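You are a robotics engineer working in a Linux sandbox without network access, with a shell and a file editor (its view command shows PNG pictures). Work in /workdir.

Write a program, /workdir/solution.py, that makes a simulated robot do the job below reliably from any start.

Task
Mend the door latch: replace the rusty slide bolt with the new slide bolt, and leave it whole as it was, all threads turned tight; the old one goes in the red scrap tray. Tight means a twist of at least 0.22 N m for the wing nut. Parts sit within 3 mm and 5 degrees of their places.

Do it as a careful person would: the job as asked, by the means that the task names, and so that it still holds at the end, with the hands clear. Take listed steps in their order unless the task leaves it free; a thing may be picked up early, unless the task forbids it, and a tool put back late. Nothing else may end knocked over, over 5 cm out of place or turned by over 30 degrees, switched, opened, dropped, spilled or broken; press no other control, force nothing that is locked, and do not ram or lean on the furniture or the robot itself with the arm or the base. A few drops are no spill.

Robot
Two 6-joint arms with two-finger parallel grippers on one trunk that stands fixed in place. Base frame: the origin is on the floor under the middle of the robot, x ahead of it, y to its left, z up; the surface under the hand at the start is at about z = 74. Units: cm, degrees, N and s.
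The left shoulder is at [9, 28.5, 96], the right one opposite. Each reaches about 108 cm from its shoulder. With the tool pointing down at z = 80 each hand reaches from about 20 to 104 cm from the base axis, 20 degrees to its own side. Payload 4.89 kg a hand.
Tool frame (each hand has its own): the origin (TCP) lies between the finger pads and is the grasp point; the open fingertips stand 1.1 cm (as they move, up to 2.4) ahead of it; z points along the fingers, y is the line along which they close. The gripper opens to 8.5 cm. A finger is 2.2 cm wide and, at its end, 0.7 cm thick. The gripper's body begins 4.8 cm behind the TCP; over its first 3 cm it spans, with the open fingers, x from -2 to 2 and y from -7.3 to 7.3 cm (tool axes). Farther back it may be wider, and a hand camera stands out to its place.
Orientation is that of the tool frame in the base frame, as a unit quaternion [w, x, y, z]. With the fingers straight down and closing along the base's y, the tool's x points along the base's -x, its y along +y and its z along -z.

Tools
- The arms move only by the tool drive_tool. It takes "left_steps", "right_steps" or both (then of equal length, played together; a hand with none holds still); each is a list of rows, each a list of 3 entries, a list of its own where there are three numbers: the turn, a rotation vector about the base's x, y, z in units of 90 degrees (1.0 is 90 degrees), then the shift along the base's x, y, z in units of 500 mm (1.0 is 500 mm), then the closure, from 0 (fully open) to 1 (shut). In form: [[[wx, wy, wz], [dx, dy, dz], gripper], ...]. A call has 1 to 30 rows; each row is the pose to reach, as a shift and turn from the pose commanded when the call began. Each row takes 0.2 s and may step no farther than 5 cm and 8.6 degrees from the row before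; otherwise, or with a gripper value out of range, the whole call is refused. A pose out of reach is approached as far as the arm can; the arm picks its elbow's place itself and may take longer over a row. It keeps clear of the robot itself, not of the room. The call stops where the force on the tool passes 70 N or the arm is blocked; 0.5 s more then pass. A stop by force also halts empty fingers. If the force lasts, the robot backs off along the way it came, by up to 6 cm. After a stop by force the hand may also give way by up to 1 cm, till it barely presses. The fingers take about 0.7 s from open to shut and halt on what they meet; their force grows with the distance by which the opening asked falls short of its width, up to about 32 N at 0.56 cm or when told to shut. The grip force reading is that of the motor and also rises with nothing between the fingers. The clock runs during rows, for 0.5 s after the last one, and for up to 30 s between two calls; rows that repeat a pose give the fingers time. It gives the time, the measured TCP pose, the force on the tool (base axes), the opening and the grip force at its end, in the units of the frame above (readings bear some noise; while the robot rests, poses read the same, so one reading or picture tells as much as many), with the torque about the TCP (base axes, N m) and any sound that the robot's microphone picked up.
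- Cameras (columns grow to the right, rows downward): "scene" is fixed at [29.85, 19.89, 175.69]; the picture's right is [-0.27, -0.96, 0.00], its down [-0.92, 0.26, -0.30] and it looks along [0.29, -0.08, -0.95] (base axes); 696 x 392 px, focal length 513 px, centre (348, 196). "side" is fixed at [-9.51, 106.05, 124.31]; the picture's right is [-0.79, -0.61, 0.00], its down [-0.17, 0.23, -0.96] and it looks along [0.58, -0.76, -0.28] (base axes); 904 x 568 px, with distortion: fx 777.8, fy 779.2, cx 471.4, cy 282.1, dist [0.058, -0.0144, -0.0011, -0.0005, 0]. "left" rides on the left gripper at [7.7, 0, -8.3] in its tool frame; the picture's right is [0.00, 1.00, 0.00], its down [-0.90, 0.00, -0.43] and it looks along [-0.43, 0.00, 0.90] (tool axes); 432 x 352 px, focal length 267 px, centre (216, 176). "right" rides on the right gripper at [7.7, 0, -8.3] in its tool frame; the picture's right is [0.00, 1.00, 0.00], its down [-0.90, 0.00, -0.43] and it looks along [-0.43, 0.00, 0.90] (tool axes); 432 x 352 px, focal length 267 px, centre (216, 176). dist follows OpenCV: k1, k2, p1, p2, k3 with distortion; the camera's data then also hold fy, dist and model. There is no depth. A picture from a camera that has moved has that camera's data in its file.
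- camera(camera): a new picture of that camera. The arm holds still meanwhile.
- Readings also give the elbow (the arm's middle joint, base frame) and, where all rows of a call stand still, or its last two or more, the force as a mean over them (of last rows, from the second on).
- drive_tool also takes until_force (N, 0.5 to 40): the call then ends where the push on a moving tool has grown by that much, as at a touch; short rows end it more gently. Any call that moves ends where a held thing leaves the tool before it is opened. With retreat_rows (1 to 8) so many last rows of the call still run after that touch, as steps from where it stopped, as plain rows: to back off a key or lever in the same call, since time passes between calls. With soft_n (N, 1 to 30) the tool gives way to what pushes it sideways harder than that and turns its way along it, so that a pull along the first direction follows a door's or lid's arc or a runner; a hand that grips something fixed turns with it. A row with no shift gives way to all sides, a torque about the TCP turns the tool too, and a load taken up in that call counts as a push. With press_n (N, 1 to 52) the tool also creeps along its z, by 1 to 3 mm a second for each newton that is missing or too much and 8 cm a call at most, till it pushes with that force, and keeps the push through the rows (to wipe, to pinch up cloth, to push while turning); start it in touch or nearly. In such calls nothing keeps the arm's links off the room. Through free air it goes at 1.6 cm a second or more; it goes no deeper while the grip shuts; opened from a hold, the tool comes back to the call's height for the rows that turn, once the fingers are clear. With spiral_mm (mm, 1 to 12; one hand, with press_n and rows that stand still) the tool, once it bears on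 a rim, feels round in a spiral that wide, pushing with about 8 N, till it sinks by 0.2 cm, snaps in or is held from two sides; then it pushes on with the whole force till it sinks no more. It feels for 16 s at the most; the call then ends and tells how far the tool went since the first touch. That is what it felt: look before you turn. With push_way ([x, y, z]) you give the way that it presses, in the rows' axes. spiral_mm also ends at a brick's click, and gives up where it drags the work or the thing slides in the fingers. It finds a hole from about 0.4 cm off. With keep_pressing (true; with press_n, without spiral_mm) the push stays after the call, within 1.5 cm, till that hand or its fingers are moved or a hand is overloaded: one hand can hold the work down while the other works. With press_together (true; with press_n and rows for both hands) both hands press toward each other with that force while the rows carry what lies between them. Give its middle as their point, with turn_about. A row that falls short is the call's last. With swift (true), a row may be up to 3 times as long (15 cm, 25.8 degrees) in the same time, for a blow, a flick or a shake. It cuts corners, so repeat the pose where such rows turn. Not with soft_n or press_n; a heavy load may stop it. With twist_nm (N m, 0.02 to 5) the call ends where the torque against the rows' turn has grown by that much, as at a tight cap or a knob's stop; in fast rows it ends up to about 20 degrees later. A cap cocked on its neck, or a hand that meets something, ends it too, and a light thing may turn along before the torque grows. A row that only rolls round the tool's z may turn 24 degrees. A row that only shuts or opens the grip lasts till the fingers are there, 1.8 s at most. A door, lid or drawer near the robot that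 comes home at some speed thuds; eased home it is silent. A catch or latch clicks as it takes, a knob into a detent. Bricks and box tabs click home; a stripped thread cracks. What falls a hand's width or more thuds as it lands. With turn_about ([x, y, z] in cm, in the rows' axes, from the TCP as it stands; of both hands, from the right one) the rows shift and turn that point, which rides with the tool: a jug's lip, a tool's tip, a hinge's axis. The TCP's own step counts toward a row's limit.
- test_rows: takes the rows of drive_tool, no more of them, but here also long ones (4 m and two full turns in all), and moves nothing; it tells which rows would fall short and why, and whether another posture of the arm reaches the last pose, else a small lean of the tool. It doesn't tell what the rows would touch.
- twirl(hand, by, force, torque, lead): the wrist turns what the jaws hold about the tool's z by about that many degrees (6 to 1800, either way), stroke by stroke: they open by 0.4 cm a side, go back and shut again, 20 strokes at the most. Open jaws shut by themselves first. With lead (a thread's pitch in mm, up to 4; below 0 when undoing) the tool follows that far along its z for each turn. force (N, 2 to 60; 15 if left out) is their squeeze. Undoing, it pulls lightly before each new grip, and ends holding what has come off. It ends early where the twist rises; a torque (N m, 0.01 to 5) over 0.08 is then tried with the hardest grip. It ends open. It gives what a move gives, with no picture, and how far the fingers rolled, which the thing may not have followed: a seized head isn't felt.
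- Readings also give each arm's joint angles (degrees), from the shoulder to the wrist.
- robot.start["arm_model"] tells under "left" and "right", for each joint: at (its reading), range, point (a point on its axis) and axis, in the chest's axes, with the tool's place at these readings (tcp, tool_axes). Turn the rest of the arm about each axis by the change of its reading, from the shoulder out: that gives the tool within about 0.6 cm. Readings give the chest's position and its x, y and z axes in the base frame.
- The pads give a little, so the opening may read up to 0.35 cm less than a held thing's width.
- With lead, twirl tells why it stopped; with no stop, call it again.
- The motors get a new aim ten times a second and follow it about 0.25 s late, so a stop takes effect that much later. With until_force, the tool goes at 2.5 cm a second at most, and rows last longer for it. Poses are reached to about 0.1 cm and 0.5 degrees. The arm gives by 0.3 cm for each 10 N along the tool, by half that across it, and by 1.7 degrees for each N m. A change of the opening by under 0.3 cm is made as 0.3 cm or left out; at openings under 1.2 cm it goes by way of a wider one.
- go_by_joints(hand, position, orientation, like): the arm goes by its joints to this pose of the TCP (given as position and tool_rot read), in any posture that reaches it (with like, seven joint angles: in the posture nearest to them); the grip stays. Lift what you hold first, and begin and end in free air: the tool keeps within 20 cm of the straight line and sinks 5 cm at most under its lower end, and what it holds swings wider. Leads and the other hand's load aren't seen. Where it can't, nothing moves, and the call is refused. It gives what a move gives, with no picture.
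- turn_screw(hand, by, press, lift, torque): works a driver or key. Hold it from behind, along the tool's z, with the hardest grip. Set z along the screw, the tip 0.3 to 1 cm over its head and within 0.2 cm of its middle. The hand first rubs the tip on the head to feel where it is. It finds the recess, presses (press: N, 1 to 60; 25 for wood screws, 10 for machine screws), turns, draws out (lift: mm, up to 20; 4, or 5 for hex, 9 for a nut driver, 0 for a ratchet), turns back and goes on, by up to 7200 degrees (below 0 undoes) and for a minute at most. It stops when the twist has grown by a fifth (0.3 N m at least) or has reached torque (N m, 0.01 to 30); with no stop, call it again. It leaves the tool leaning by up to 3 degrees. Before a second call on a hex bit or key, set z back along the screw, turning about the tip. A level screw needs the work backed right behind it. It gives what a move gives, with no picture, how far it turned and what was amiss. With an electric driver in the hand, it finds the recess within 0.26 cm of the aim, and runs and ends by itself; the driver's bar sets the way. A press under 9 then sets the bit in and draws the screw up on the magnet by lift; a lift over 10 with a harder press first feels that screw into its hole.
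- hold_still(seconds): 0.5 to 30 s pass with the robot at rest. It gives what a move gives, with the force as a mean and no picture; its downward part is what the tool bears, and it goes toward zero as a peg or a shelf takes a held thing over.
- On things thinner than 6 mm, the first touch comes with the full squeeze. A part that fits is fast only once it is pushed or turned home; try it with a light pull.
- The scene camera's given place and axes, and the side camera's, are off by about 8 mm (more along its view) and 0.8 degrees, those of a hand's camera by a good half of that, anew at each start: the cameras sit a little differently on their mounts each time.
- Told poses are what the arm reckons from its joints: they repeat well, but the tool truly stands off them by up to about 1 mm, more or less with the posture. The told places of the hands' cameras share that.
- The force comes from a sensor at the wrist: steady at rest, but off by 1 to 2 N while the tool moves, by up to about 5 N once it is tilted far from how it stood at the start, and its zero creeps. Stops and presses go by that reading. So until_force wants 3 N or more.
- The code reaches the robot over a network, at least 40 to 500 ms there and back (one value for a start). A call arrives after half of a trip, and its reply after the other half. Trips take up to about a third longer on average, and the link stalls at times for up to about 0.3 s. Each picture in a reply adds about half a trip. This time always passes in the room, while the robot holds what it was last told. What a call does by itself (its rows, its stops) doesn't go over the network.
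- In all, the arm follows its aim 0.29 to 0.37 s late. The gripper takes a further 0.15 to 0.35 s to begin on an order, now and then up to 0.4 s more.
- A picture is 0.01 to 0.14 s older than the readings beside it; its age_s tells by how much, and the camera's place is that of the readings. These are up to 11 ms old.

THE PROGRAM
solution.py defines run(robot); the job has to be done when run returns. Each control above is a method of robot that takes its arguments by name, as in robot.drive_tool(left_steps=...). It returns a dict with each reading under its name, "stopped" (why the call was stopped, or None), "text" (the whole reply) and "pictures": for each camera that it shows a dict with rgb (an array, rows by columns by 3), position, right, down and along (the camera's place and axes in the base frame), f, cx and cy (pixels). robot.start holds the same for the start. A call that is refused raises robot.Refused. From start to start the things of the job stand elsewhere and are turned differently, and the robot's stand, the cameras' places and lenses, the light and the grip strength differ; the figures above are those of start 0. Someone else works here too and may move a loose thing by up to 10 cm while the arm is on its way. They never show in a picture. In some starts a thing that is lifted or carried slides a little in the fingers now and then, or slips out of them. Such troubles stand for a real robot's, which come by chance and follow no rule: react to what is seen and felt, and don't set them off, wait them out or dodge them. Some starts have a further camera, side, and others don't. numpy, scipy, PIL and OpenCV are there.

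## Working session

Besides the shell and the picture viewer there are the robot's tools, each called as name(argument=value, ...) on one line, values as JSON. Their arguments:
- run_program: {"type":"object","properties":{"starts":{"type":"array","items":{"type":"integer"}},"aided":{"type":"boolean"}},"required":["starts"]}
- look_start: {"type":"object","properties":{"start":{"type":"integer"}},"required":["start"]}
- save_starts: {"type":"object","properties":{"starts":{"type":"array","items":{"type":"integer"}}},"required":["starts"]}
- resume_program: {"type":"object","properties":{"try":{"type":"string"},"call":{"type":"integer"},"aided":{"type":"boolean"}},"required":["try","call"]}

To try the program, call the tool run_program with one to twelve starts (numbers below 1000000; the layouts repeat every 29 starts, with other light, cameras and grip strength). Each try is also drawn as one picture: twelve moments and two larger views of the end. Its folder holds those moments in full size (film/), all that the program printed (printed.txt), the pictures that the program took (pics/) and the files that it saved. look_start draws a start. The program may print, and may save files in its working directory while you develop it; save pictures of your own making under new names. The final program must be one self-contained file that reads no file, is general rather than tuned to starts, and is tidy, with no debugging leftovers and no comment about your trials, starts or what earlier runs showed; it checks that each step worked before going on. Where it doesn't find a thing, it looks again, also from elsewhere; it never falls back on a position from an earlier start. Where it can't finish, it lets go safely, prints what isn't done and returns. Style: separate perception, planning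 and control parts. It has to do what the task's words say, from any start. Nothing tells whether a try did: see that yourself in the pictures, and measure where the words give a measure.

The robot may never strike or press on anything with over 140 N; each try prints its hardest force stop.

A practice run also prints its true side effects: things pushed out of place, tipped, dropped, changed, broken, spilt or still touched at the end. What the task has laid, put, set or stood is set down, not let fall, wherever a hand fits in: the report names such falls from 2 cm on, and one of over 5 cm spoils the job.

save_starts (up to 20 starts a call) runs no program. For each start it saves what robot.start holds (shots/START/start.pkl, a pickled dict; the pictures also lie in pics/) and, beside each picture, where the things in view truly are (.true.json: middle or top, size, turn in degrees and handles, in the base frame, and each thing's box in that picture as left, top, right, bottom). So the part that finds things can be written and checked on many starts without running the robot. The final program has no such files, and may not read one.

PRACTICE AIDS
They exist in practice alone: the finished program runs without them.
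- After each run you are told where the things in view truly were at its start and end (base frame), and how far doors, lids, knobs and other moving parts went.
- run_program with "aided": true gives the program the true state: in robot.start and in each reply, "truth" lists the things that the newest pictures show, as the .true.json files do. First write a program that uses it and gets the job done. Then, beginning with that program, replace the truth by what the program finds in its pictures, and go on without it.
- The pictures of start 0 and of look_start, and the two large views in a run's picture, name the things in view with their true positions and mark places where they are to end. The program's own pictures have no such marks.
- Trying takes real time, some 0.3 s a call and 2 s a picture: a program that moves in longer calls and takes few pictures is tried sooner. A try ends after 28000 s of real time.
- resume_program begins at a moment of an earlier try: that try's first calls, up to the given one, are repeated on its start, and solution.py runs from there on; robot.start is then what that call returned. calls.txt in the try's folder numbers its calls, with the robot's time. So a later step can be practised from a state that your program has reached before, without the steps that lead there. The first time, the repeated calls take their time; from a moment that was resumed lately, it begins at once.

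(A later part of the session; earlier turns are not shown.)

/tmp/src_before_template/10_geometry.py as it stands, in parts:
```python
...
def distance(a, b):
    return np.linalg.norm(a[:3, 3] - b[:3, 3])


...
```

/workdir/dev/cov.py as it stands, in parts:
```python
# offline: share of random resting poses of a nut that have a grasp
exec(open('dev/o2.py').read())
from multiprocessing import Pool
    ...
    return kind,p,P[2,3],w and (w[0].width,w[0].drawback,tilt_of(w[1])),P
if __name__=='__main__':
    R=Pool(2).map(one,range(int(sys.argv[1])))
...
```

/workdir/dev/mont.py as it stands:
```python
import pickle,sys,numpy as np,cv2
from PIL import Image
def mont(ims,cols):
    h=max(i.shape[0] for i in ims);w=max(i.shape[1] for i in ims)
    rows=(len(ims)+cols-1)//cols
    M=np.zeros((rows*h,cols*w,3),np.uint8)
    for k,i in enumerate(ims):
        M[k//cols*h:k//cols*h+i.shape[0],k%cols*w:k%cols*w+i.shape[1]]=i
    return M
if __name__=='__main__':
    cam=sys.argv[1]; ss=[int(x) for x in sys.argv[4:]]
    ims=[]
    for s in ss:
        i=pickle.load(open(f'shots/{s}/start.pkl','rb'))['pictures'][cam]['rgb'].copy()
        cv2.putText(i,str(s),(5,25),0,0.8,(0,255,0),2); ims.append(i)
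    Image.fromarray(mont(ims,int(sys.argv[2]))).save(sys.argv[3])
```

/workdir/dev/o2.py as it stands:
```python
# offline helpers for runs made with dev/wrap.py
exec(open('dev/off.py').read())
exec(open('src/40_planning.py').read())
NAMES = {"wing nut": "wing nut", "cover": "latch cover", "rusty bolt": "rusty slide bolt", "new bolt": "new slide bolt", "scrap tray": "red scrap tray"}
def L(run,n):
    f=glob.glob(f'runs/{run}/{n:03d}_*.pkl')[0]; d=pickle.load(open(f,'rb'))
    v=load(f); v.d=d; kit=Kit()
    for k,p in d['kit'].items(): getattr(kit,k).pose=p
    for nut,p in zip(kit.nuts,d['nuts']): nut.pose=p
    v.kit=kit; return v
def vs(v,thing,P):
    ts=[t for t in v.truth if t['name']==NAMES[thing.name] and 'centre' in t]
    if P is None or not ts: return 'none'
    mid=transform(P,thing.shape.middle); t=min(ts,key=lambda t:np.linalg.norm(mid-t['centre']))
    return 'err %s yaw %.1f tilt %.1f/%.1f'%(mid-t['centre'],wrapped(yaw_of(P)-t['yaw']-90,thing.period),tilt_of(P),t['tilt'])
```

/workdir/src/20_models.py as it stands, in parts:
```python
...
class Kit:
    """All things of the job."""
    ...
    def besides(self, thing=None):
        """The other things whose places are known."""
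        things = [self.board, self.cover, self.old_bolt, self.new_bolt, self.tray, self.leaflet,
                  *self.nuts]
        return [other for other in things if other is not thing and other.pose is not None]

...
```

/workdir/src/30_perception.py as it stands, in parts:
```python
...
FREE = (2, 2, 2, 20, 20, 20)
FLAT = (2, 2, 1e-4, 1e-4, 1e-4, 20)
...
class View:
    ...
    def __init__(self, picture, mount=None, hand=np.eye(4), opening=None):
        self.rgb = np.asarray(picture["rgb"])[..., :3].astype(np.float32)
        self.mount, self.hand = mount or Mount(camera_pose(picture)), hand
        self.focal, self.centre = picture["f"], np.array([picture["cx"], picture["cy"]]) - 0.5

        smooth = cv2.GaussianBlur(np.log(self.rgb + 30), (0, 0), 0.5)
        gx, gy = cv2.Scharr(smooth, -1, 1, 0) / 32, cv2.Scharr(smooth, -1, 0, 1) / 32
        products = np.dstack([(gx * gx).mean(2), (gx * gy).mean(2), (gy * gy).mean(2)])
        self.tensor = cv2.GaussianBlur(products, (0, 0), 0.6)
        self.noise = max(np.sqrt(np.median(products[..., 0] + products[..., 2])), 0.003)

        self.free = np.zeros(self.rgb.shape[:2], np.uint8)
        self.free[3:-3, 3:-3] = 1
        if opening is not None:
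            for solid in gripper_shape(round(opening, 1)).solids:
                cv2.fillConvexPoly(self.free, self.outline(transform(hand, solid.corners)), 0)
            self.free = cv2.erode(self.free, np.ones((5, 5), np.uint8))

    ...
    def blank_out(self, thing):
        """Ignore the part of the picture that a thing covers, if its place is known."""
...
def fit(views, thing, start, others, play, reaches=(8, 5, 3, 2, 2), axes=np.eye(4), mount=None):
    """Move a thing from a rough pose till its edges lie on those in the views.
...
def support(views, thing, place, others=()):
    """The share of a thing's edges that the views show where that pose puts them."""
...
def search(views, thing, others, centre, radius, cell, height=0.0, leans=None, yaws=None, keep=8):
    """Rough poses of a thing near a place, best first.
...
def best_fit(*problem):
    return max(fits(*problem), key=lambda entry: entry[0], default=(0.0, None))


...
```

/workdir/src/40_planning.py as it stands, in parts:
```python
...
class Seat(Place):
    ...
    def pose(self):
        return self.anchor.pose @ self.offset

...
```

```bash
cd /workdir; python3 dev/sm.py 019 | cut -c1-190 | head -90; grep -n "fits\|recognise\|locate\|put " runs/019_start341/log.txt | sed -n '/put rusty/,$p' | cut -c1-160 | head -40
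```

```text
== runs/019_start335
    [160 367]      l move<carry 18  (64.58 -13.87 79.11 y89.9 t0.2) w0.00 F [-0.3  1.1  0.8] M [-0.15 -0.04  0.  ] stopped in row 18 (left hand): the held thing left the tool
    [160 367] put raised Setback('it slipped in the fingers')
    [177 389] locate wing nut (67.56 -12.67 74.85 y48.4 t87.6) err [0.06 0.09 0.09] yaw 14.4 truetilt 90.0
    [177 389] plan Spot wing nut -> None
    [177 389] plan Spot wing nut -> None
    [199 433] locate wing nut (66.76 -12.89 74.81 y15.3 t89.3) err [0.13 0.01 0.02] yaw -18.7 truetilt 90.0
    [222 473] locate wing nut (65.47 -14.29 74.74 y5.2 t88.9) err [ 0.16 -0.01 -0.04] yaw -14.8 truetilt 90.0
== runs/019_start341
    [67 110] recognise wing nut None
    [73 120] recognise wing nut None
    [79 131] recognise wing nut None
    [85 143] recognise wing nut None
    [288 617] recognise rusty bolt None
    [294 631] recognise rusty bolt None
    [300 645] recognise rusty bolt None
    [306 659] recognise rusty bolt None
    [312 672] recognise rusty bolt None
    [318 685] recognise rusty bolt None
    [331 711] recognise rusty bolt None
    [337 724] recognise rusty bolt None
    [343 737] recognise rusty bolt None
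    [349 751] recognise rusty bolt None
    [355 764] recognise rusty bolt None
    [361 778] recognise rusty bolt None
    [367 791] recognise rusty bolt None
    [373 805] recognise rusty bolt None
    [380 822] recognise rusty bolt None
    [386 836] recognise rusty bolt None
    [392 849] recognise rusty bolt None
    [398 862] recognise rusty bolt None
    [404 876] recognise rusty bolt None
    [410 888] recognise rusty bolt None
    [416 902] recognise rusty bolt None
    [422 915] recognise rusty bolt None
    [428 928] recognise rusty bolt None
== runs/019_start344
    [278 492]      l move<carry 30  (69.18 27.90 80.54 y-6.1 t0.5) w0.00 F [-1.2 -1.4 -0.3] M [ 0.17 -0.16  0.02] stopped in row 9 (left hand): the held thing left the tool;
    [278 492] put raised Setback('it slipped in the fingers')
    [306 528] inhand new bolt 0.72 slid 0.52 dxy 0.00 -0.02 tilt 0.7 err [0.02, 0.02, -0.48] 0.6
== runs/019_start345
    [272 503] inhand new bolt 0.64 slid 0.55 dxy 0.01 0.01 tilt 0.1 err [0.06, 0.09, -0.56] -0.1
== runs/019_start346
== runs/019_start347
== runs/019_start348
== runs/019_start349
    [342 607] pick raised Setback('it is no longer where it was')
    [358 623] plan Stud wing nut -> None
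== runs/019_start350
    [51 81] locate scrap tray (70.49 -17.55 74.42 y-0.1 t2.4) err [-0.01 -0.11  0.42] yaw -0.1 truetilt 0.0
== runs/019_start351
== runs/019_start352
    [274 524] inhand new bolt 0.67 slid 0.40 dxy 0.01 0.00 tilt 0.2 err [-0.05, -0.0, -0.45] -0.2
    [335 618] pick raised Setback('it is no longer where it was')
== runs/019_start353
    [331 677] pick raised Setback('it is no longer where it was')
312:[271 596] put rusty bolt True (65.51 -32.42 74.39 y-89.9 t0.2) cpu 0.2
320:[281 609] fits   scrap tray n1 0.55 (65.39 -32.40 74.00 y179.8 t0.5) cpu 0.0
321:[281 609] fits   scrap tray n8 0.55 (65.39 -32.40 74.00 y179.8 t0.5) cpu 0.2
322:[281 609] recognise scrap tray (65.38 -32.41 74.00 y179.8 t0.0) cpu 0.8
323:[281 609] locate scrap tray (65.38 -32.41 74.00 y179.8 t0.0) err [-0.12  0.09  0.  ] yaw -0.2 truetilt 0.0 cpu 0.8
328:[288 617] fits   rusty bolt n1 0.49 (65.48 -32.44 74.44 y-90.0 t0.4) cpu 0.0
329:[288 617] fits   rusty bolt n8 0.49 (65.48 -32.44 74.44 y-90.0 t0.4) cpu 0.2
330:[288 617] fits   rusty bolt n16 0.49 (65.48 -32.44 74.45 y-90.0 t0.4) cpu 0.4
331:[288 617] recognise rusty bolt None cpu 5.4
333:[291 626]    pic 063_locate_r.pkl
335:[294 631]    pic 064_locate_r.pkl
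336:[294 631] fits   rusty bolt n0 0.00 None cpu 0.0
337:[294 631] fits   rusty bolt n8 0.48 (65.49 -32.41 74.48 y-90.0 t1.0) cpu 0.2
338:[294 631] fits   rusty bolt n16 0.48 (65.48 -32.41 74.49 y-90.0 t1.0) cpu 0.4
339:[294 631] recognise rusty bolt None cpu 4.9
341:[297 641]    pic 065_locate_r.pkl
343:[300 645]    pic 066_locate_r.pkl
344:[300 645] fits   rusty bolt n0 0.00 None cpu 0.0
345:[300 645] fits   rusty bolt n8 0.47 (65.44 -32.43 74.50 y-90.0 t0.5) cpu 0.1
346:[300 645] fits   rusty bolt n16 0.47 (65.44 -32.43 74.50 y-90.0 t0.4) cpu 0.2
347:[300 645] recognise rusty bolt None cpu 3.9
349:[303 654]    pic 067_locate_r.pkl
351:[306 659]    pic 068_locate_r.pkl
352:[306 659] fits   rusty bolt n0 0.00 None cpu 0.0
353:[306 659] fits   rusty bolt n8 0.43 (65.47 -32.45 74.54 y-89.9 t0.5) cpu 0.1
354:[306 659] fits   rusty bolt n16 0.09 (56.12 -38.61 84.74 y-178.0 t49.0) cpu 0.2
355:[306 659] recognise rusty bolt None cpu 4.0
357:[309 667]    pic 069_locate_r.pkl
359:[312 672]    pic 070_locate_r.pkl
360:[312 672] fits   rusty bolt n0 0.00 None cpu 0.0
361:[312 672] fits   rusty bolt n8 0.43 (65.41 -32.51 74.43 y-89.9 t7.7) cpu 0.1
362:[312 672] fits   rusty bolt n16 0.36 (63.41 -29.43 73.94 y90.1 t11.5) cpu 0.2
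363:[312 672] recognise rusty bolt None cpu 3.9
365:[315 681]    pic 071_locate_r.pkl
367:[318 685]    pic 072_locate_r.pkl
368:[318 685] fits   rusty bolt n0 0.00 None cpu 0.0
369:[318 685] fits   rusty bolt n8 0.24 (66.01 -34.16 78.13 y-90.8 t18.6) cpu 0.1
370:[318 685] fits   rusty bolt n16 0.31 (64.51 -35.27 73.81 y-90.2 t17.7) cpu 0.2
371:[318 685] recognise rusty bolt None cpu 3.9
373:[321 694]    pic 073_locate_r.pkl
```

```bash
cd /workdir; sed -n 50,90p runs/019_start341/log.txt | grep -v "move<" | cut -c1-170; cat dev/pk.py dev/off.py; python3 dev/pk.py /tmp/a.png 2 2 runs/019_start341/061* runs/019_start341/062* runs/019_start341/021* runs/019_start341/022*
```

```text
[56 92]    pic 019_confirm_l.pkl
[59 97]    pic 020_confirm_l.pkl
[59 97] fits   new bolt n1 0.70 (73.09 24.52 74.16 y-94.0 t6.7) cpu 0.0
[59 97] recognise new bolt (73.11 24.46 74.00 y-93.9 t0.0) cpu 0.1
[59 97] locate new bolt (73.11 24.46 74.00 y-93.9 t0.0) err [-0.09 -0.04  0.  ] yaw 0.1 truetilt 0.0 cpu 0.1
[64 106]    pic 021_confirm_r.pkl
[67 110]    pic 022_confirm_r.pkl
[67 110] fits   wing nut n1 0.48 (60.19 -5.06 77.71 y-0.2 t1.5) cpu 0.0
[67 110] fits   wing nut n8 0.48 (60.19 -5.06 77.71 y-0.2 t1.5) cpu 0.1
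[67 110] fits   wing nut n16 0.48 (60.20 -4.97 77.63 y-178.9 t3.5) cpu 0.2
[67 110] recognise wing nut None cpu 1.8
[70 116]    pic 023_locate_r.pkl
[73 120]    pic 024_locate_r.pkl
[73 120] fits   wing nut n0 0.00 None cpu 0.0
[73 120] fits   wing nut n8 0.42 (60.38 -4.99 77.51 y0.5 t12.4) cpu 0.1
[73 120] fits   wing nut n16 0.46 (60.14 -5.05 78.63 y-178.7 t170.4) cpu 0.2
[73 120] recognise wing nut None cpu 1.8
[76 127]    pic 025_locate_r.pkl
[79 131]    pic 026_locate_r.pkl
[79 131] fits   wing nut n0 0.00 None cpu 0.0
[79 131] fits   wing nut n8 0.45 (60.12 -4.96 77.51 y179.4 t3.9) cpu 0.1
[79 131] fits   wing nut n16 0.41 (60.11 -4.68 77.58 y179.9 t21.5) cpu 0.2
[79 131] recognise wing nut None cpu 2.0
[82 138]    pic 027_locate_r.pkl
[85 143]    pic 028_locate_r.pkl
[85 143] fits   wing nut n0 0.00 None cpu 0.0
[85 143] fits   wing nut n8 0.47 (60.36 -5.14 77.49 y-1.7 t5.4) cpu 0.1
[85 143] fits   wing nut n16 0.42 (60.07 -4.32 77.82 y83.1 t87.4) cpu 0.2
[85 143] recognise wing nut None cpu 2.1
import pickle,sys,numpy as np,cv2
from PIL import Image
sys.path.insert(0,'dev')
from mont import mont
# usage: pk.py out cols scale files...
ims=[]
for f in sys.argv[4:]:
    if f.endswith('.pkl'):
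        d=pickle.load(open(f,'rb')); i=(list(d['pictures'].values())[0] if 'pictures' in d else d)['rgb']
    else: i=np.array(Image.open(f).convert('RGB'))
    sc=float(sys.argv[3]); i=cv2.resize(i,None,fx=sc,fy=sc,interpolation=cv2.INTER_CUBIC)
    cv2.putText(i,f.split('/')[-1][:-4],(5,20),0,0.6,(0,255,0),2); ims.append(i)
Image.fromarray(mont(ims,int(sys.argv[2]))).save(sys.argv[1])
import sys,pickle,glob,time,json,numpy as np,cv2
from PIL import Image
sys.path.insert(0,'dev')
from mont import mont
for f in sorted(glob.glob('src/[0-3]*.py')): exec(compile(open(f).read(),f,'exec'))
np.set_printoptions(precision=2,suppress=True,linewidth=200)
def hand_of(st,side):
    q=st[side+'_tool_rot']; H=pose(*st[side+'_position']); H[:3,:3]=Rotation.from_quat([*q[1:],q[0]]).as_matrix()@np.diag([-1,1,-1]); return H
def load(f,mount=None):
    d=pickle.load(open(f,'rb')); side,p=list(d['pictures'].items())[0]
    if side=='scene': v=View(p)
    else:
        H=hand_of(d['state'],side); m=Mount(d['told'] if 'told' in d else inverse(H)@camera_pose(p))
        if d.get('mount') is not None: m.error=d['mount']
        v=View(p,mount or m,H,d['state'][side+'_width'])
    v.truth=d.get('truth'); v.name=f; return v
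def true(v,name,shape):
    o=[]
    for t in v.truth:
        if t['name']==name and 'centre' in t: o.append(pose(*t['centre'],t['yaw']+90)@pose(*-shape.middle))
    return o
def show(P): return '(%.2f %.2f %.2f y%.1f t%.1f)'%(*P[:3,3],yaw_of(P),tilt_of(P))
def draw(v,items=(),sc=1.5,mask=True,label=None):
    im=cv2.resize(v.rgb.astype(np.uint8),None,fx=sc,fy=sc,interpolation=cv2.INTER_CUBIC)
    if mask:
        m=cv2.resize(v.free,im.shape[1::-1],interpolation=0); cs,_=cv2.findContours(m,cv2.RETR_LIST,cv2.CHAIN_APPROX_NONE); cv2.drawContours(im,cs,-1,(255,0,255),1)
    for th,P in items:
        _,px,n,w=v.seen_edges(th,P,[])
        for a,b in zip(px,n):
            t=np.array([-b[1],b[0]])*1.5; cv2.line(im,tuple((((a-t+.5)*sc-.5)*16).astype(int)),tuple((((a+t+.5)*sc-.5)*16).astype(int)),(0,255,255),1,cv2.LINE_AA,4)
    cv2.putText(im,label or v.name.split('start')[-1][:-4],(5,18),0,0.55,(0,255,0),2)
    return im
def save(ims,cols,out='v/a.png'): Image.fromarray(mont(ims,cols)).save(out)
STARTS=[0,5,10,11,14,16,19,21,31,44]
def files(s,pat): return sorted(glob.glob(f'runs/010_start{s}/*{pat}*.pkl'))
def mounts(s):
    M=pickle.load(open('dev/mounts.pkl','rb')); o={}
    for side in 'lr': o[side]=Mount(); o[side].error=M[s,side][0]; o[side].latch=M[s,side][1]
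    return o
def ld(s,pat,i=0):
    f=files(s,pat)[i]; return load(f,mounts(s).get(f[-5]))
def err(P,T,sym=360):
    return '[%.2f %.2f %.2f y%.1f t%.1f]'%(*(P[:3,3]-T[:3,3]),wrapped(yaw_of(P)-yaw_of(T),sym),tilt_of(P))
```

View /tmp/a.png

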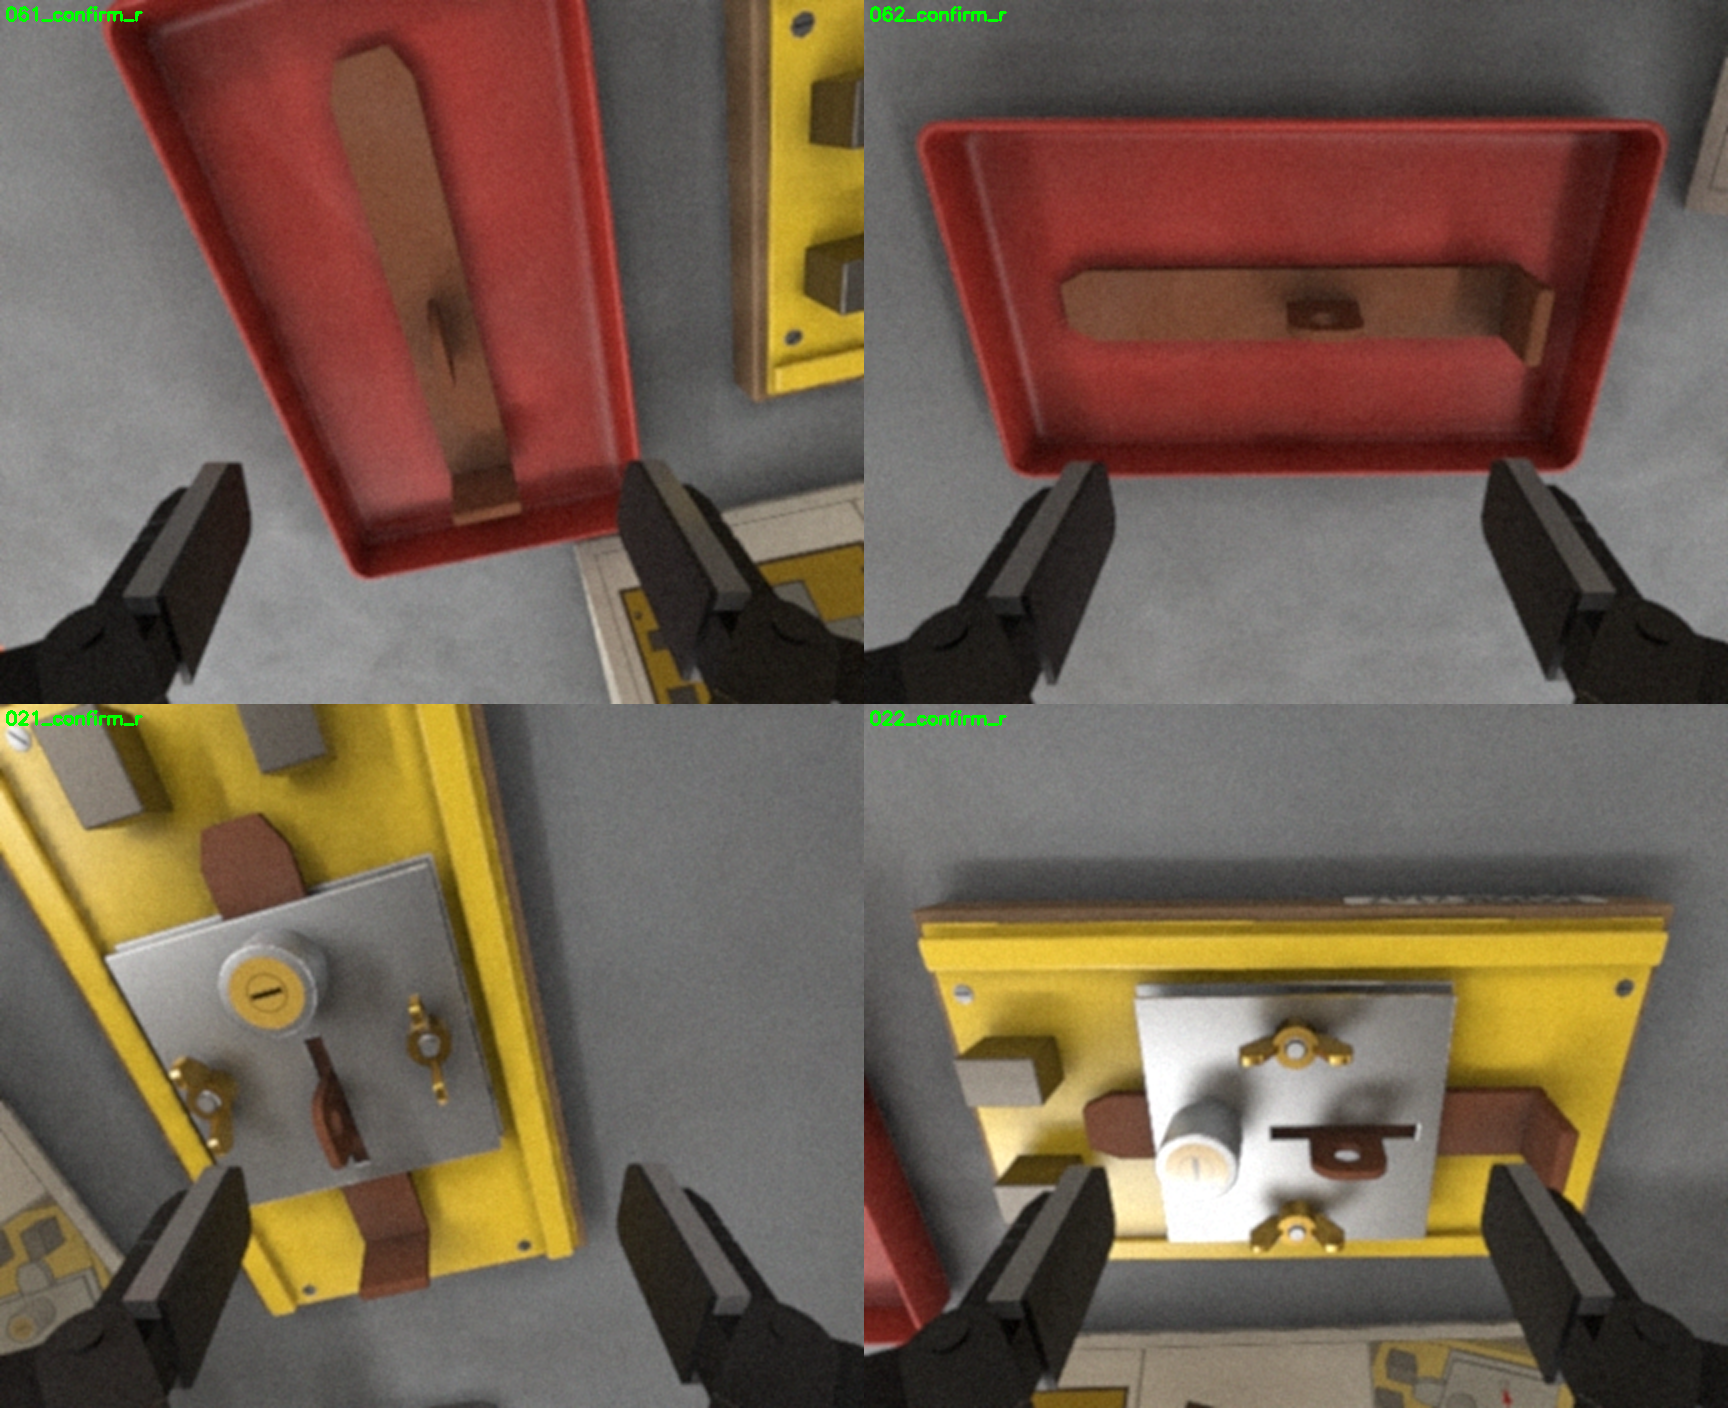

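```bash
cd /workdir; cat > /tmp/t14.py <<'EOF'
exec(open('dev/o2.py').read())
import os,re
from multiprocessing import Pool
src=open('src/30_perception.py').read()
def setup(s1,s2):
    g=dict(globals()); t=src.replace("(0, 0), 0.5)",f"(0, 0), {s1})").replace("(0, 0), 0.6)",f"(0, 0), {s2})")
    exec(t,globals())
def one(d):
    run=os.path.basename(d); out=[]
    fs=sorted(glob.glob(d+'/*.pkl'))
    log=open(d+'/log.txt').read().split('\n')
    # confirm pairs with what was recognised
    pairs=[]; last=[]
    for l in log:
        m=re.search(r'pic (\d+)_(\w+)_(\w)\.pkl',l)
        if m: last.append((int(m[1]),m[2],m[3]))
        m=re.search(r'\] fits   (.*?) n1 (\S+) \((\S+) (\S+) (\S+) y(\S+) t(\S+)\)',l)
        if m and last[-1][1]=='confirm' and m[1]!='latch' and float(m[7])<3 and float(m[2])>.4: pairs.append((last[-2][0],last[-1][0],last[-1][2],m[1],pose(*map(float,m.groups()[2:6]))))
    for s1 in (0.5,0.8,1.1):
        setup(s1,0.6); row={}
        for side in 'lr':
            cal=[int(os.path.basename(f)[:3]) for f in fs if f.endswith(f'measure_latch_{side}.pkl')][-6:]
            nxt=L(run,15); vs_=[L(run,n) for n in cal]; m=vs_[-1].mount
            for v in vs_: v.mount=m
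            k=Kit(); P=fit(vs_,k.shut_latch,nxt.kit.board.pose,(),FLAT,(5,3,2),mount=m)
            row[side]=dict(latch=support(vs_,k.shut_latch,P),noise=np.mean([v.noise for v in vs_]))
        for a,b,side,name,P in pairs:
            V=[L(run,a),L(run,b)]; k=V[1].kit
            if name=='wing nut': th=min(k.nuts,key=lambda n:distance(n.pose,P))
            else: th={'cover':k.cover,'rusty bolt':k.old_bolt,'new bolt':k.new_bolt,'scrap tray':k.tray}[name]
            for v in V: v.blank_out(k.leaflet)
            s,Q=best_fit(V,th,[P],k.besides(th),FREE,(3,2,2))
            if name=='rusty bolt' and P[2,3]<75: name='in tray'
            row[side].setdefault(name,[]).append(s)
        out.append((s1,row))
    return run,out
if __name__=='__main__':
    R=Pool(2).map(one,sorted(glob.glob('runs/019_start*')))
    for run,out in R:
        for side in 'lr':
            for s1,row in out:
                r=row[side]; print(run[-3:],side,s1,'noise %.4f latch %.2f'%(r['noise'],r['latch']),' '.join('%s %.2f'%(k,min(v)) for k,v in sorted(r.items()) if isinstance(v,list)))
EOF
python3 /tmp/t14.py
```

```text
335 l 0.5 noise 0.0108 latch 0.77 cover 0.82 new bolt 0.66 rusty bolt 0.66 wing nut 0.69
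335 l 0.8 noise 0.0101 latch 0.75 cover 0.78 new bolt 0.64 rusty bolt 0.65 wing nut 0.67
335 l 1.1 noise 0.0102 latch 0.70 cover 0.72 new bolt 0.61 rusty bolt 0.60 wing nut 0.63
335 r 0.5 noise 0.0112 latch 0.78 in tray 0.76 rusty bolt 0.71 scrap tray 0.65
335 r 0.8 noise 0.0105 latch 0.75 in tray 0.78 rusty bolt 0.69 scrap tray 0.64
335 r 1.1 noise 0.0106 latch 0.71 in tray 0.74 rusty bolt 0.62 scrap tray 0.62
341 l 0.5 noise 0.0160 latch 0.69 
341 l 0.8 noise 0.0132 latch 0.69 
341 l 1.1 noise 0.0118 latch 0.66 
341 r 0.5 noise 0.0188 latch 0.61 cover 0.72 in tray 0.49 rusty bolt 0.50 scrap tray 0.51 wing nut 0.48
341 r 0.8 noise 0.0149 latch 0.62 cover 0.74 in tray 0.54 rusty bolt 0.52 scrap tray 0.53 wing nut 0.50
341 r 1.1 noise 0.0129 latch 0.61 cover 0.72 in tray 0.55 rusty bolt 0.52 scrap tray 0.54 wing nut 0.51
344 l 0.5 noise 0.0112 latch 0.77 cover 0.80 new bolt 0.66 rusty bolt 0.67 wing nut 0.68
344 l 0.8 noise 0.0102 latch 0.75 cover 0.76 new bolt 0.65 rusty bolt 0.64 wing nut 0.65
344 l 1.1 noise 0.0102 latch 0.71 cover 0.72 new bolt 0.62 rusty bolt 0.60 wing nut 0.61
344 r 0.5 noise 0.0111 latch 0.77 in tray 0.74 rusty bolt 0.68 scrap tray 0.65
344 r 0.8 noise 0.0100 latch 0.75 in tray 0.74 rusty bolt 0.66 scrap tray 0.64
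344 r 1.1 noise 0.0098 latch 0.72 in tray 0.73 rusty bolt 0.62 scrap tray 0.61
345 l 0.5 noise 0.0124 latch 0.68 cover 0.69 new bolt 0.59 rusty bolt 0.60 wing nut 0.58
345 l 0.8 noise 0.0108 latch 0.68 cover 0.68 new bolt 0.59 rusty bolt 0.60 wing nut 0.58
345 l 1.1 noise 0.0101 latch 0.65 cover 0.64 new bolt 0.54 rusty bolt 0.57 wing nut 0.54
345 r 0.5 noise 0.0102 latch 0.78 in tray 0.71 rusty bolt 0.67 scrap tray 0.65
345 r 0.8 noise 0.0094 latch 0.77 in tray 0.75 rusty bolt 0.64 scrap tray 0.62
345 r 1.1 noise 0.0094 latch 0.72 in tray 0.72 rusty bolt 0.61 scrap tray 0.56
346 l 0.5 noise 0.0136 latch 0.75 new bolt 0.78
346 l 0.8 noise 0.0118 latch 0.73 new bolt 0.79
346 l 1.1 noise 0.0111 latch 0.70 new bolt 0.77
346 r 0.5 noise 0.0186 latch 0.69 cover 0.74 in tray 0.53 new bolt 0.58 rusty bolt 0.57 scrap tray 0.55 wing nut 0.61
346 r 0.8 noise 0.0150 latch 0.70 cover 0.73 in tray 0.61 new bolt 0.59 rusty bolt 0.57 scrap tray 0.57 wing nut 0.60
346 r 1.1 noise 0.0131 latch 0.67 cover 0.71 in tray 0.60 new bolt 0.58 rusty bolt 0.58 scrap tray 0.55 wing nut 0.58
347 l 0.5 noise 0.0104 latch 0.76 new bolt 0.78
347 l 0.8 noise 0.0096 latch 0.74 new bolt 0.77
347 l 1.1 noise 0.0095 latch 0.70 new bolt 0.76
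347 r 0.5 noise 0.0098 latch 0.75 cover 0.79 in tray 0.66 new bolt 0.63 rusty bolt 0.64 scrap tray 0.67 wing nut 0.65
347 r 0.8 noise 0.0094 latch 0.72 cover 0.76 in tray 0.65 new bolt 0.62 rusty bolt 0.63 scrap tray 0.65 wing nut 0.62
347 r 1.1 noise 0.0096 latch 0.68 cover 0.71 in tray 0.63 new bolt 0.59 rusty bolt 0.59 scrap tray 0.60 wing nut 0.59
348 l 0.5 noise 0.0185 latch 0.68 cover 0.72 new bolt 0.58 rusty bolt 0.56 wing nut 0.60
348 l 0.8 noise 0.0149 latch 0.68 cover 0.71 new bolt 0.59 rusty bolt 0.56 wing nut 0.59
348 l 1.1 noise 0.0130 latch 0.66 cover 0.68 new bolt 0.58 rusty bolt 0.54 wing nut 0.56
348 r 0.5 noise 0.0141 latch 0.75 in tray 0.67 rusty bolt 0.67 scrap tray 0.63
348 r 0.8 noise 0.0120 latch 0.73 in tray 0.72 rusty bolt 0.62 scrap tray 0.63
348 r 1.1 noise 0.0112 latch 0.70 in tray 0.70 rusty bolt 0.58 scrap tray 0.59
349 l 0.5 noise 0.0198 latch 0.65 new bolt 0.61
349 l 0.8 noise 0.0157 latch 0.66 new bolt 0.64
349 l 1.1 noise 0.0136 latch 0.64 new bolt 0.64
349 r 0.5 noise 0.0111 latch 0.78 cover 0.83 in tray 0.74 new bolt 0.64 rusty bolt 0.67 scrap tray 0.61 wing nut 0.70
349 r 0.8 noise 0.0104 latch 0.76 cover 0.79 in tray 0.74 new bolt 0.63 rusty bolt 0.64 scrap tray 0.59 wing nut 0.69
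349 r 1.1 noise 0.0106 latch 0.72 cover 0.74 in tray 0.71 new bolt 0.60 rusty bolt 0.61 scrap tray 0.56 wing nut 0.62
350 l 0.5 noise 0.0117 latch 0.77 cover 0.80 new bolt 0.66 rusty bolt 0.72 wing nut 0.44
350 l 0.8 noise 0.0105 latch 0.76 cover 0.77 new bolt 0.63 rusty bolt 0.69 wing nut 0.44
350 l 1.1 noise 0.0103 latch 0.72 cover 0.70 new bolt 0.60 rusty bolt 0.68 wing nut 0.41
350 r 0.5 noise 0.0118 latch 0.69 in tray 0.56 rusty bolt 0.61 scrap tray 0.64
350 r 0.8 noise 0.0108 latch 0.67 in tray 0.59 rusty bolt 0.60 scrap tray 0.63
350 r 1.1 noise 0.0105 latch 0.64 in tray 0.57 rusty bolt 0.58 scrap tray 0.60
351 l 0.5 noise 0.0111 latch 0.76 new bolt 0.82
351 l 0.8 noise 0.0098 latch 0.75 new bolt 0.83
351 l 1.1 noise 0.0095 latch 0.72 new bolt 0.80
351 r 0.5 noise 0.0098 latch 0.78 cover 0.84 in tray 0.68 new bolt 0.66 rusty bolt 0.65 scrap tray 0.63 wing nut 0.72
351 r 0.8 noise 0.0091 latch 0.76 cover 0.81 in tray 0.69 new bolt 0.64 rusty bolt 0.67 scrap tray 0.61 wing nut 0.70
351 r 1.1 noise 0.0090 latch 0.72 cover 0.78 in tray 0.65 new bolt 0.62 rusty bolt 0.65 scrap tray 0.55 wing nut 0.65
352 l 0.5 noise 0.0188 latch 0.70 new bolt 0.73
352 l 0.8 noise 0.0153 latch 0.69 new bolt 0.73
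352 l 1.1 noise 0.0135 latch 0.66 new bolt 0.71
352 r 0.5 noise 0.0113 latch 0.78 cover 0.84 in tray 0.71 new bolt 0.67 rusty bolt 0.68 scrap tray 0.63 wing nut 0.72
352 r 0.8 noise 0.0106 latch 0.76 cover 0.82 in tray 0.73 new bolt 0.65 rusty bolt 0.69 scrap tray 0.65 wing nut 0.69
352 r 1.1 noise 0.0107 latch 0.72 cover 0.75 in tray 0.70 new bolt 0.61 rusty bolt 0.65 scrap tray 0.60 wing nut 0.65
353 l 0.5 noise 0.0144 latch 0.69 
353 l 0.8 noise 0.0120 latch 0.69 
353 l 1.1 noise 0.0108 latch 0.66 
353 r 0.5 noise 0.0159 latch 0.66 cover 0.70 in tray 0.50 new bolt 0.53 rusty bolt 0.57 scrap tray 0.53 wing nut 0.55
353 r 0.8 noise 0.0131 latch 0.66 cover 0.71 in tray 0.54 new bolt 0.54 rusty bolt 0.58 scrap tray 0.54 wing nut 0.55
353 r 1.1 noise 0.0117 latch 0.64 cover 0.68 in tray 0.56 new bolt 0.54 rusty bolt 0.56 scrap tray 0.54 wing nut 0.54
```

```bash
cd /workdir; grep -n "fits   wing nut n1 0.4" -A4 runs/019_start350/log.txt | cut -c1-170; grep -n "no longer" -B8 -A32 runs/019_start349/log.txt | grep -v "move<" | cut -c1-190 | head -40; grep -h "measure_latch" runs/019_start*/log.txt | grep -v pic | cut -c1-170
```

```text
552:[482 1045] fits   wing nut n1 0.41 (65.16 9.98 77.66 y-52.2 t2.6) cpu 0.0
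553-[482 1045] fits   wing nut n8 0.76 (65.12 10.01 77.68 y142.3 t0.5) cpu 0.1
554-[482 1045] recognise wing nut (65.10 10.02 77.72 y142.2 t0.0) cpu 0.6
555-[485 1051]      l move<travel 15  (65.07 10.00 88.00 y37.3 t0.1) w8.51 F [ 0.1 -0.2 -0.3] M [ 0.02  0.01 -0.01]  
556-[486 1051]    pic 085_confirm_l.pkl
391-[338 602]    pic 072_confirm_r.pkl
392-[338 602] fits   wing nut n1 0.78 (59.58 -18.98 73.97 y3.6 t1.5) cpu 0.0
393-[338 602] recognise wing nut (59.55 -18.99 74.00 y3.7 t0.0) cpu 0.2
394-[338 602] locate wing nut (59.55 -18.99 74.00 y3.7 t0.0) err [ 0.05  0.01 -0.04] yaw -0.3 truetilt 0.0 cpu 0.2
395-[340 602] plan Stud wing nut -> ('right', '(0.00 0.00 2.72 y-90.0 t0.0)', 1.67, '(4.40 0.00 4.50 y180.0 t0.0)') cpu 0.0
397-[342 607]    pic 073_pick_r.pkl
398-[342 607] fits   wing nut n1 0.00 (59.56 -18.99 74.00 y3.7 t0.0) cpu 0.0
399:[342 607] pick raised Setback('it is no longer where it was')
400-[343 608]      r let_go<bring 3  (59.56 -19.03 84.74 y-86.4 t0.2) w3.12 F [ 1.3  1.2 -0.7] M [-0.2   0.17 -0.01]  
403-[348 612]    pic 074_confirm_r.pkl
405-[351 615]    pic 075_confirm_r.pkl
406-[351 615] fits   wing nut n1 0.00 (59.53 -19.16 74.06 y3.7 t0.5) cpu 0.0
407-[351 615] fits   wing nut n8 0.82 (63.48 -13.19 74.03 y2.2 t0.7) cpu 0.1
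408-[351 615] recognise wing nut (63.48 -13.20 74.00 y2.0 t0.0) cpu 1.0
410-[355 620]    pic 076_confirm_r.pkl
412-[358 623]    pic 077_confirm_r.pkl
413-[358 623] fits   wing nut n1 0.79 (63.46 -13.21 74.01 y1.6 t1.2) cpu 0.0
414-[358 623] recognise wing nut (63.45 -13.19 74.00 y2.0 t0.0) cpu 0.1
415-[358 623] locate wing nut (63.45 -13.19 74.00 y2.0 t0.0) err [ 0.05  0.01 -0.04] yaw 0.0 truetilt 0.0 cpu 1.3
416-[358 623] plan Stud wing nut -> None cpu 0.0
417-[360 623] plan Spot wing nut -> ('right', '(0.00 -0.00 2.90 y0.0 t0.0)', np.float64(4.1), '(-15.00 -14.00 0.00 y0.0 t0.0)') cpu 0.7
419-[362 627]    pic 078_pick_r.pkl
420-[362 627] fits   wing nut n1 0.81 (63.47 -13.19 74.00 y2.0 t0.0) cpu 0.0
422-[364 631]      r feel<pick 8 {'until_force': 5} (63.54 -13.17 76.93 y2.2 t0.3) w5.61 F [ 0.2  1.5 -1.3] M [-0.23  0.01  0.  ]  
423-[365 633]      r set_opening<pick 3  (63.53 -13.19 76.92 y2.2 t0.3) w4.17 F [-0.1  1.4 -1.2] M [-0.21 -0.04  0.  ]  
424-[366 633]    pic 079_pick_r.pkl
425-[366 633] fits   wing nut n1 0.78 (63.52 -13.18 74.00 y1.4 t0.0) cpu 0.0
426-[366 633] pick wing nut held (-0.01 0.00 -2.92 y-0.8 t0.3) err [ 0.12  0.02 -0.04] yaw -0.6 truetilt 1.0 cpu 0.1
427-[367 636]      r feel<carry 10 {'until_force': 14} (63.51 -13.18 81.60 y2.2 t0.3) w4.17 F [ 0.6  0.8 -0.9] M [-0.12  0.06 -0.02]  
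429-[369 638]    pic 080_put_r.pkl
431-[371 643]      r feel<put 17 {'until_force': 3} (59.57 -18.94 76.92 y0.7 t0.4) w4.17 F [0.6 1.1 1.3] M [-0.13  0.08 -0.01] stopped in row 15 (right hand): the force on the tool change 
[43 61] measure_latch True {'left': '(79.57 0.08 74.00 y-0.1 t0.0)', 'right': '(79.51 0.04 74.00 y0.2 t0.0)'} cpu 3.4
[43 66] measure_latch True {'right': '(64.58 -5.04 74.00 y-0.2 t0.0)', 'left': '(64.50 -5.01 74.00 y-0.1 t0.0)'} cpu 3.4
[43 53] measure_latch True {'right': '(74.48 0.05 74.00 y0.2 t0.0)', 'left': '(74.50 -0.00 74.00 y0.1 t0.0)'} cpu 3.5
[43 51] measure_latch True {'left': '(69.59 10.10 74.00 y0.0 t0.0)', 'right': '(69.48 10.03 74.00 y0.2 t0.0)'} cpu 3.3
[43 62] measure_latch True {'right': '(69.52 -5.01 74.00 y0.1 t0.0)', 'left': '(69.42 -5.07 74.00 y-0.0 t0.0)'} cpu 3.4
[43 58] measure_latch True {'right': '(64.52 -5.01 74.00 y-0.0 t0.0)', 'left': '(64.47 -4.97 74.00 y-0.1 t0.0)'} cpu 3.1
[43 50] measure_latch True {'left': '(69.51 9.99 74.00 y-0.1 t0.0)', 'right': '(69.49 9.95 74.00 y-0.0 t0.0)'} cpu 3.5
[43 54] measure_latch True {'right': '(74.52 -4.95 74.00 y0.0 t0.0)', 'left': '(74.57 -5.03 74.00 y0.0 t0.0)'} cpu 3.7
[43 64] measure_latch True {'left': '(69.52 10.01 74.00 y-0.1 t0.0)', 'right': '(69.52 10.01 74.00 y-0.1 t0.0)'} cpu 3.3
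[43 66] measure_latch True {'right': '(74.47 -5.02 74.00 y0.2 t0.0)', 'left': '(74.48 -5.02 74.00 y0.0 t0.0)'} cpu 3.4
[43 56] measure_latch True {'right': '(69.57 -5.03 74.00 y-0.1 t0.0)', 'left': '(69.45 -4.96 74.00 y0.0 t0.0)'} cpu 3.5
[43 63] measure_latch True {'right': '(74.49 -9.97 74.00 y0.2 t0.0)', 'left': '(74.57 -9.95 74.00 y-0.2 t0.0)'} cpu 3.4
```

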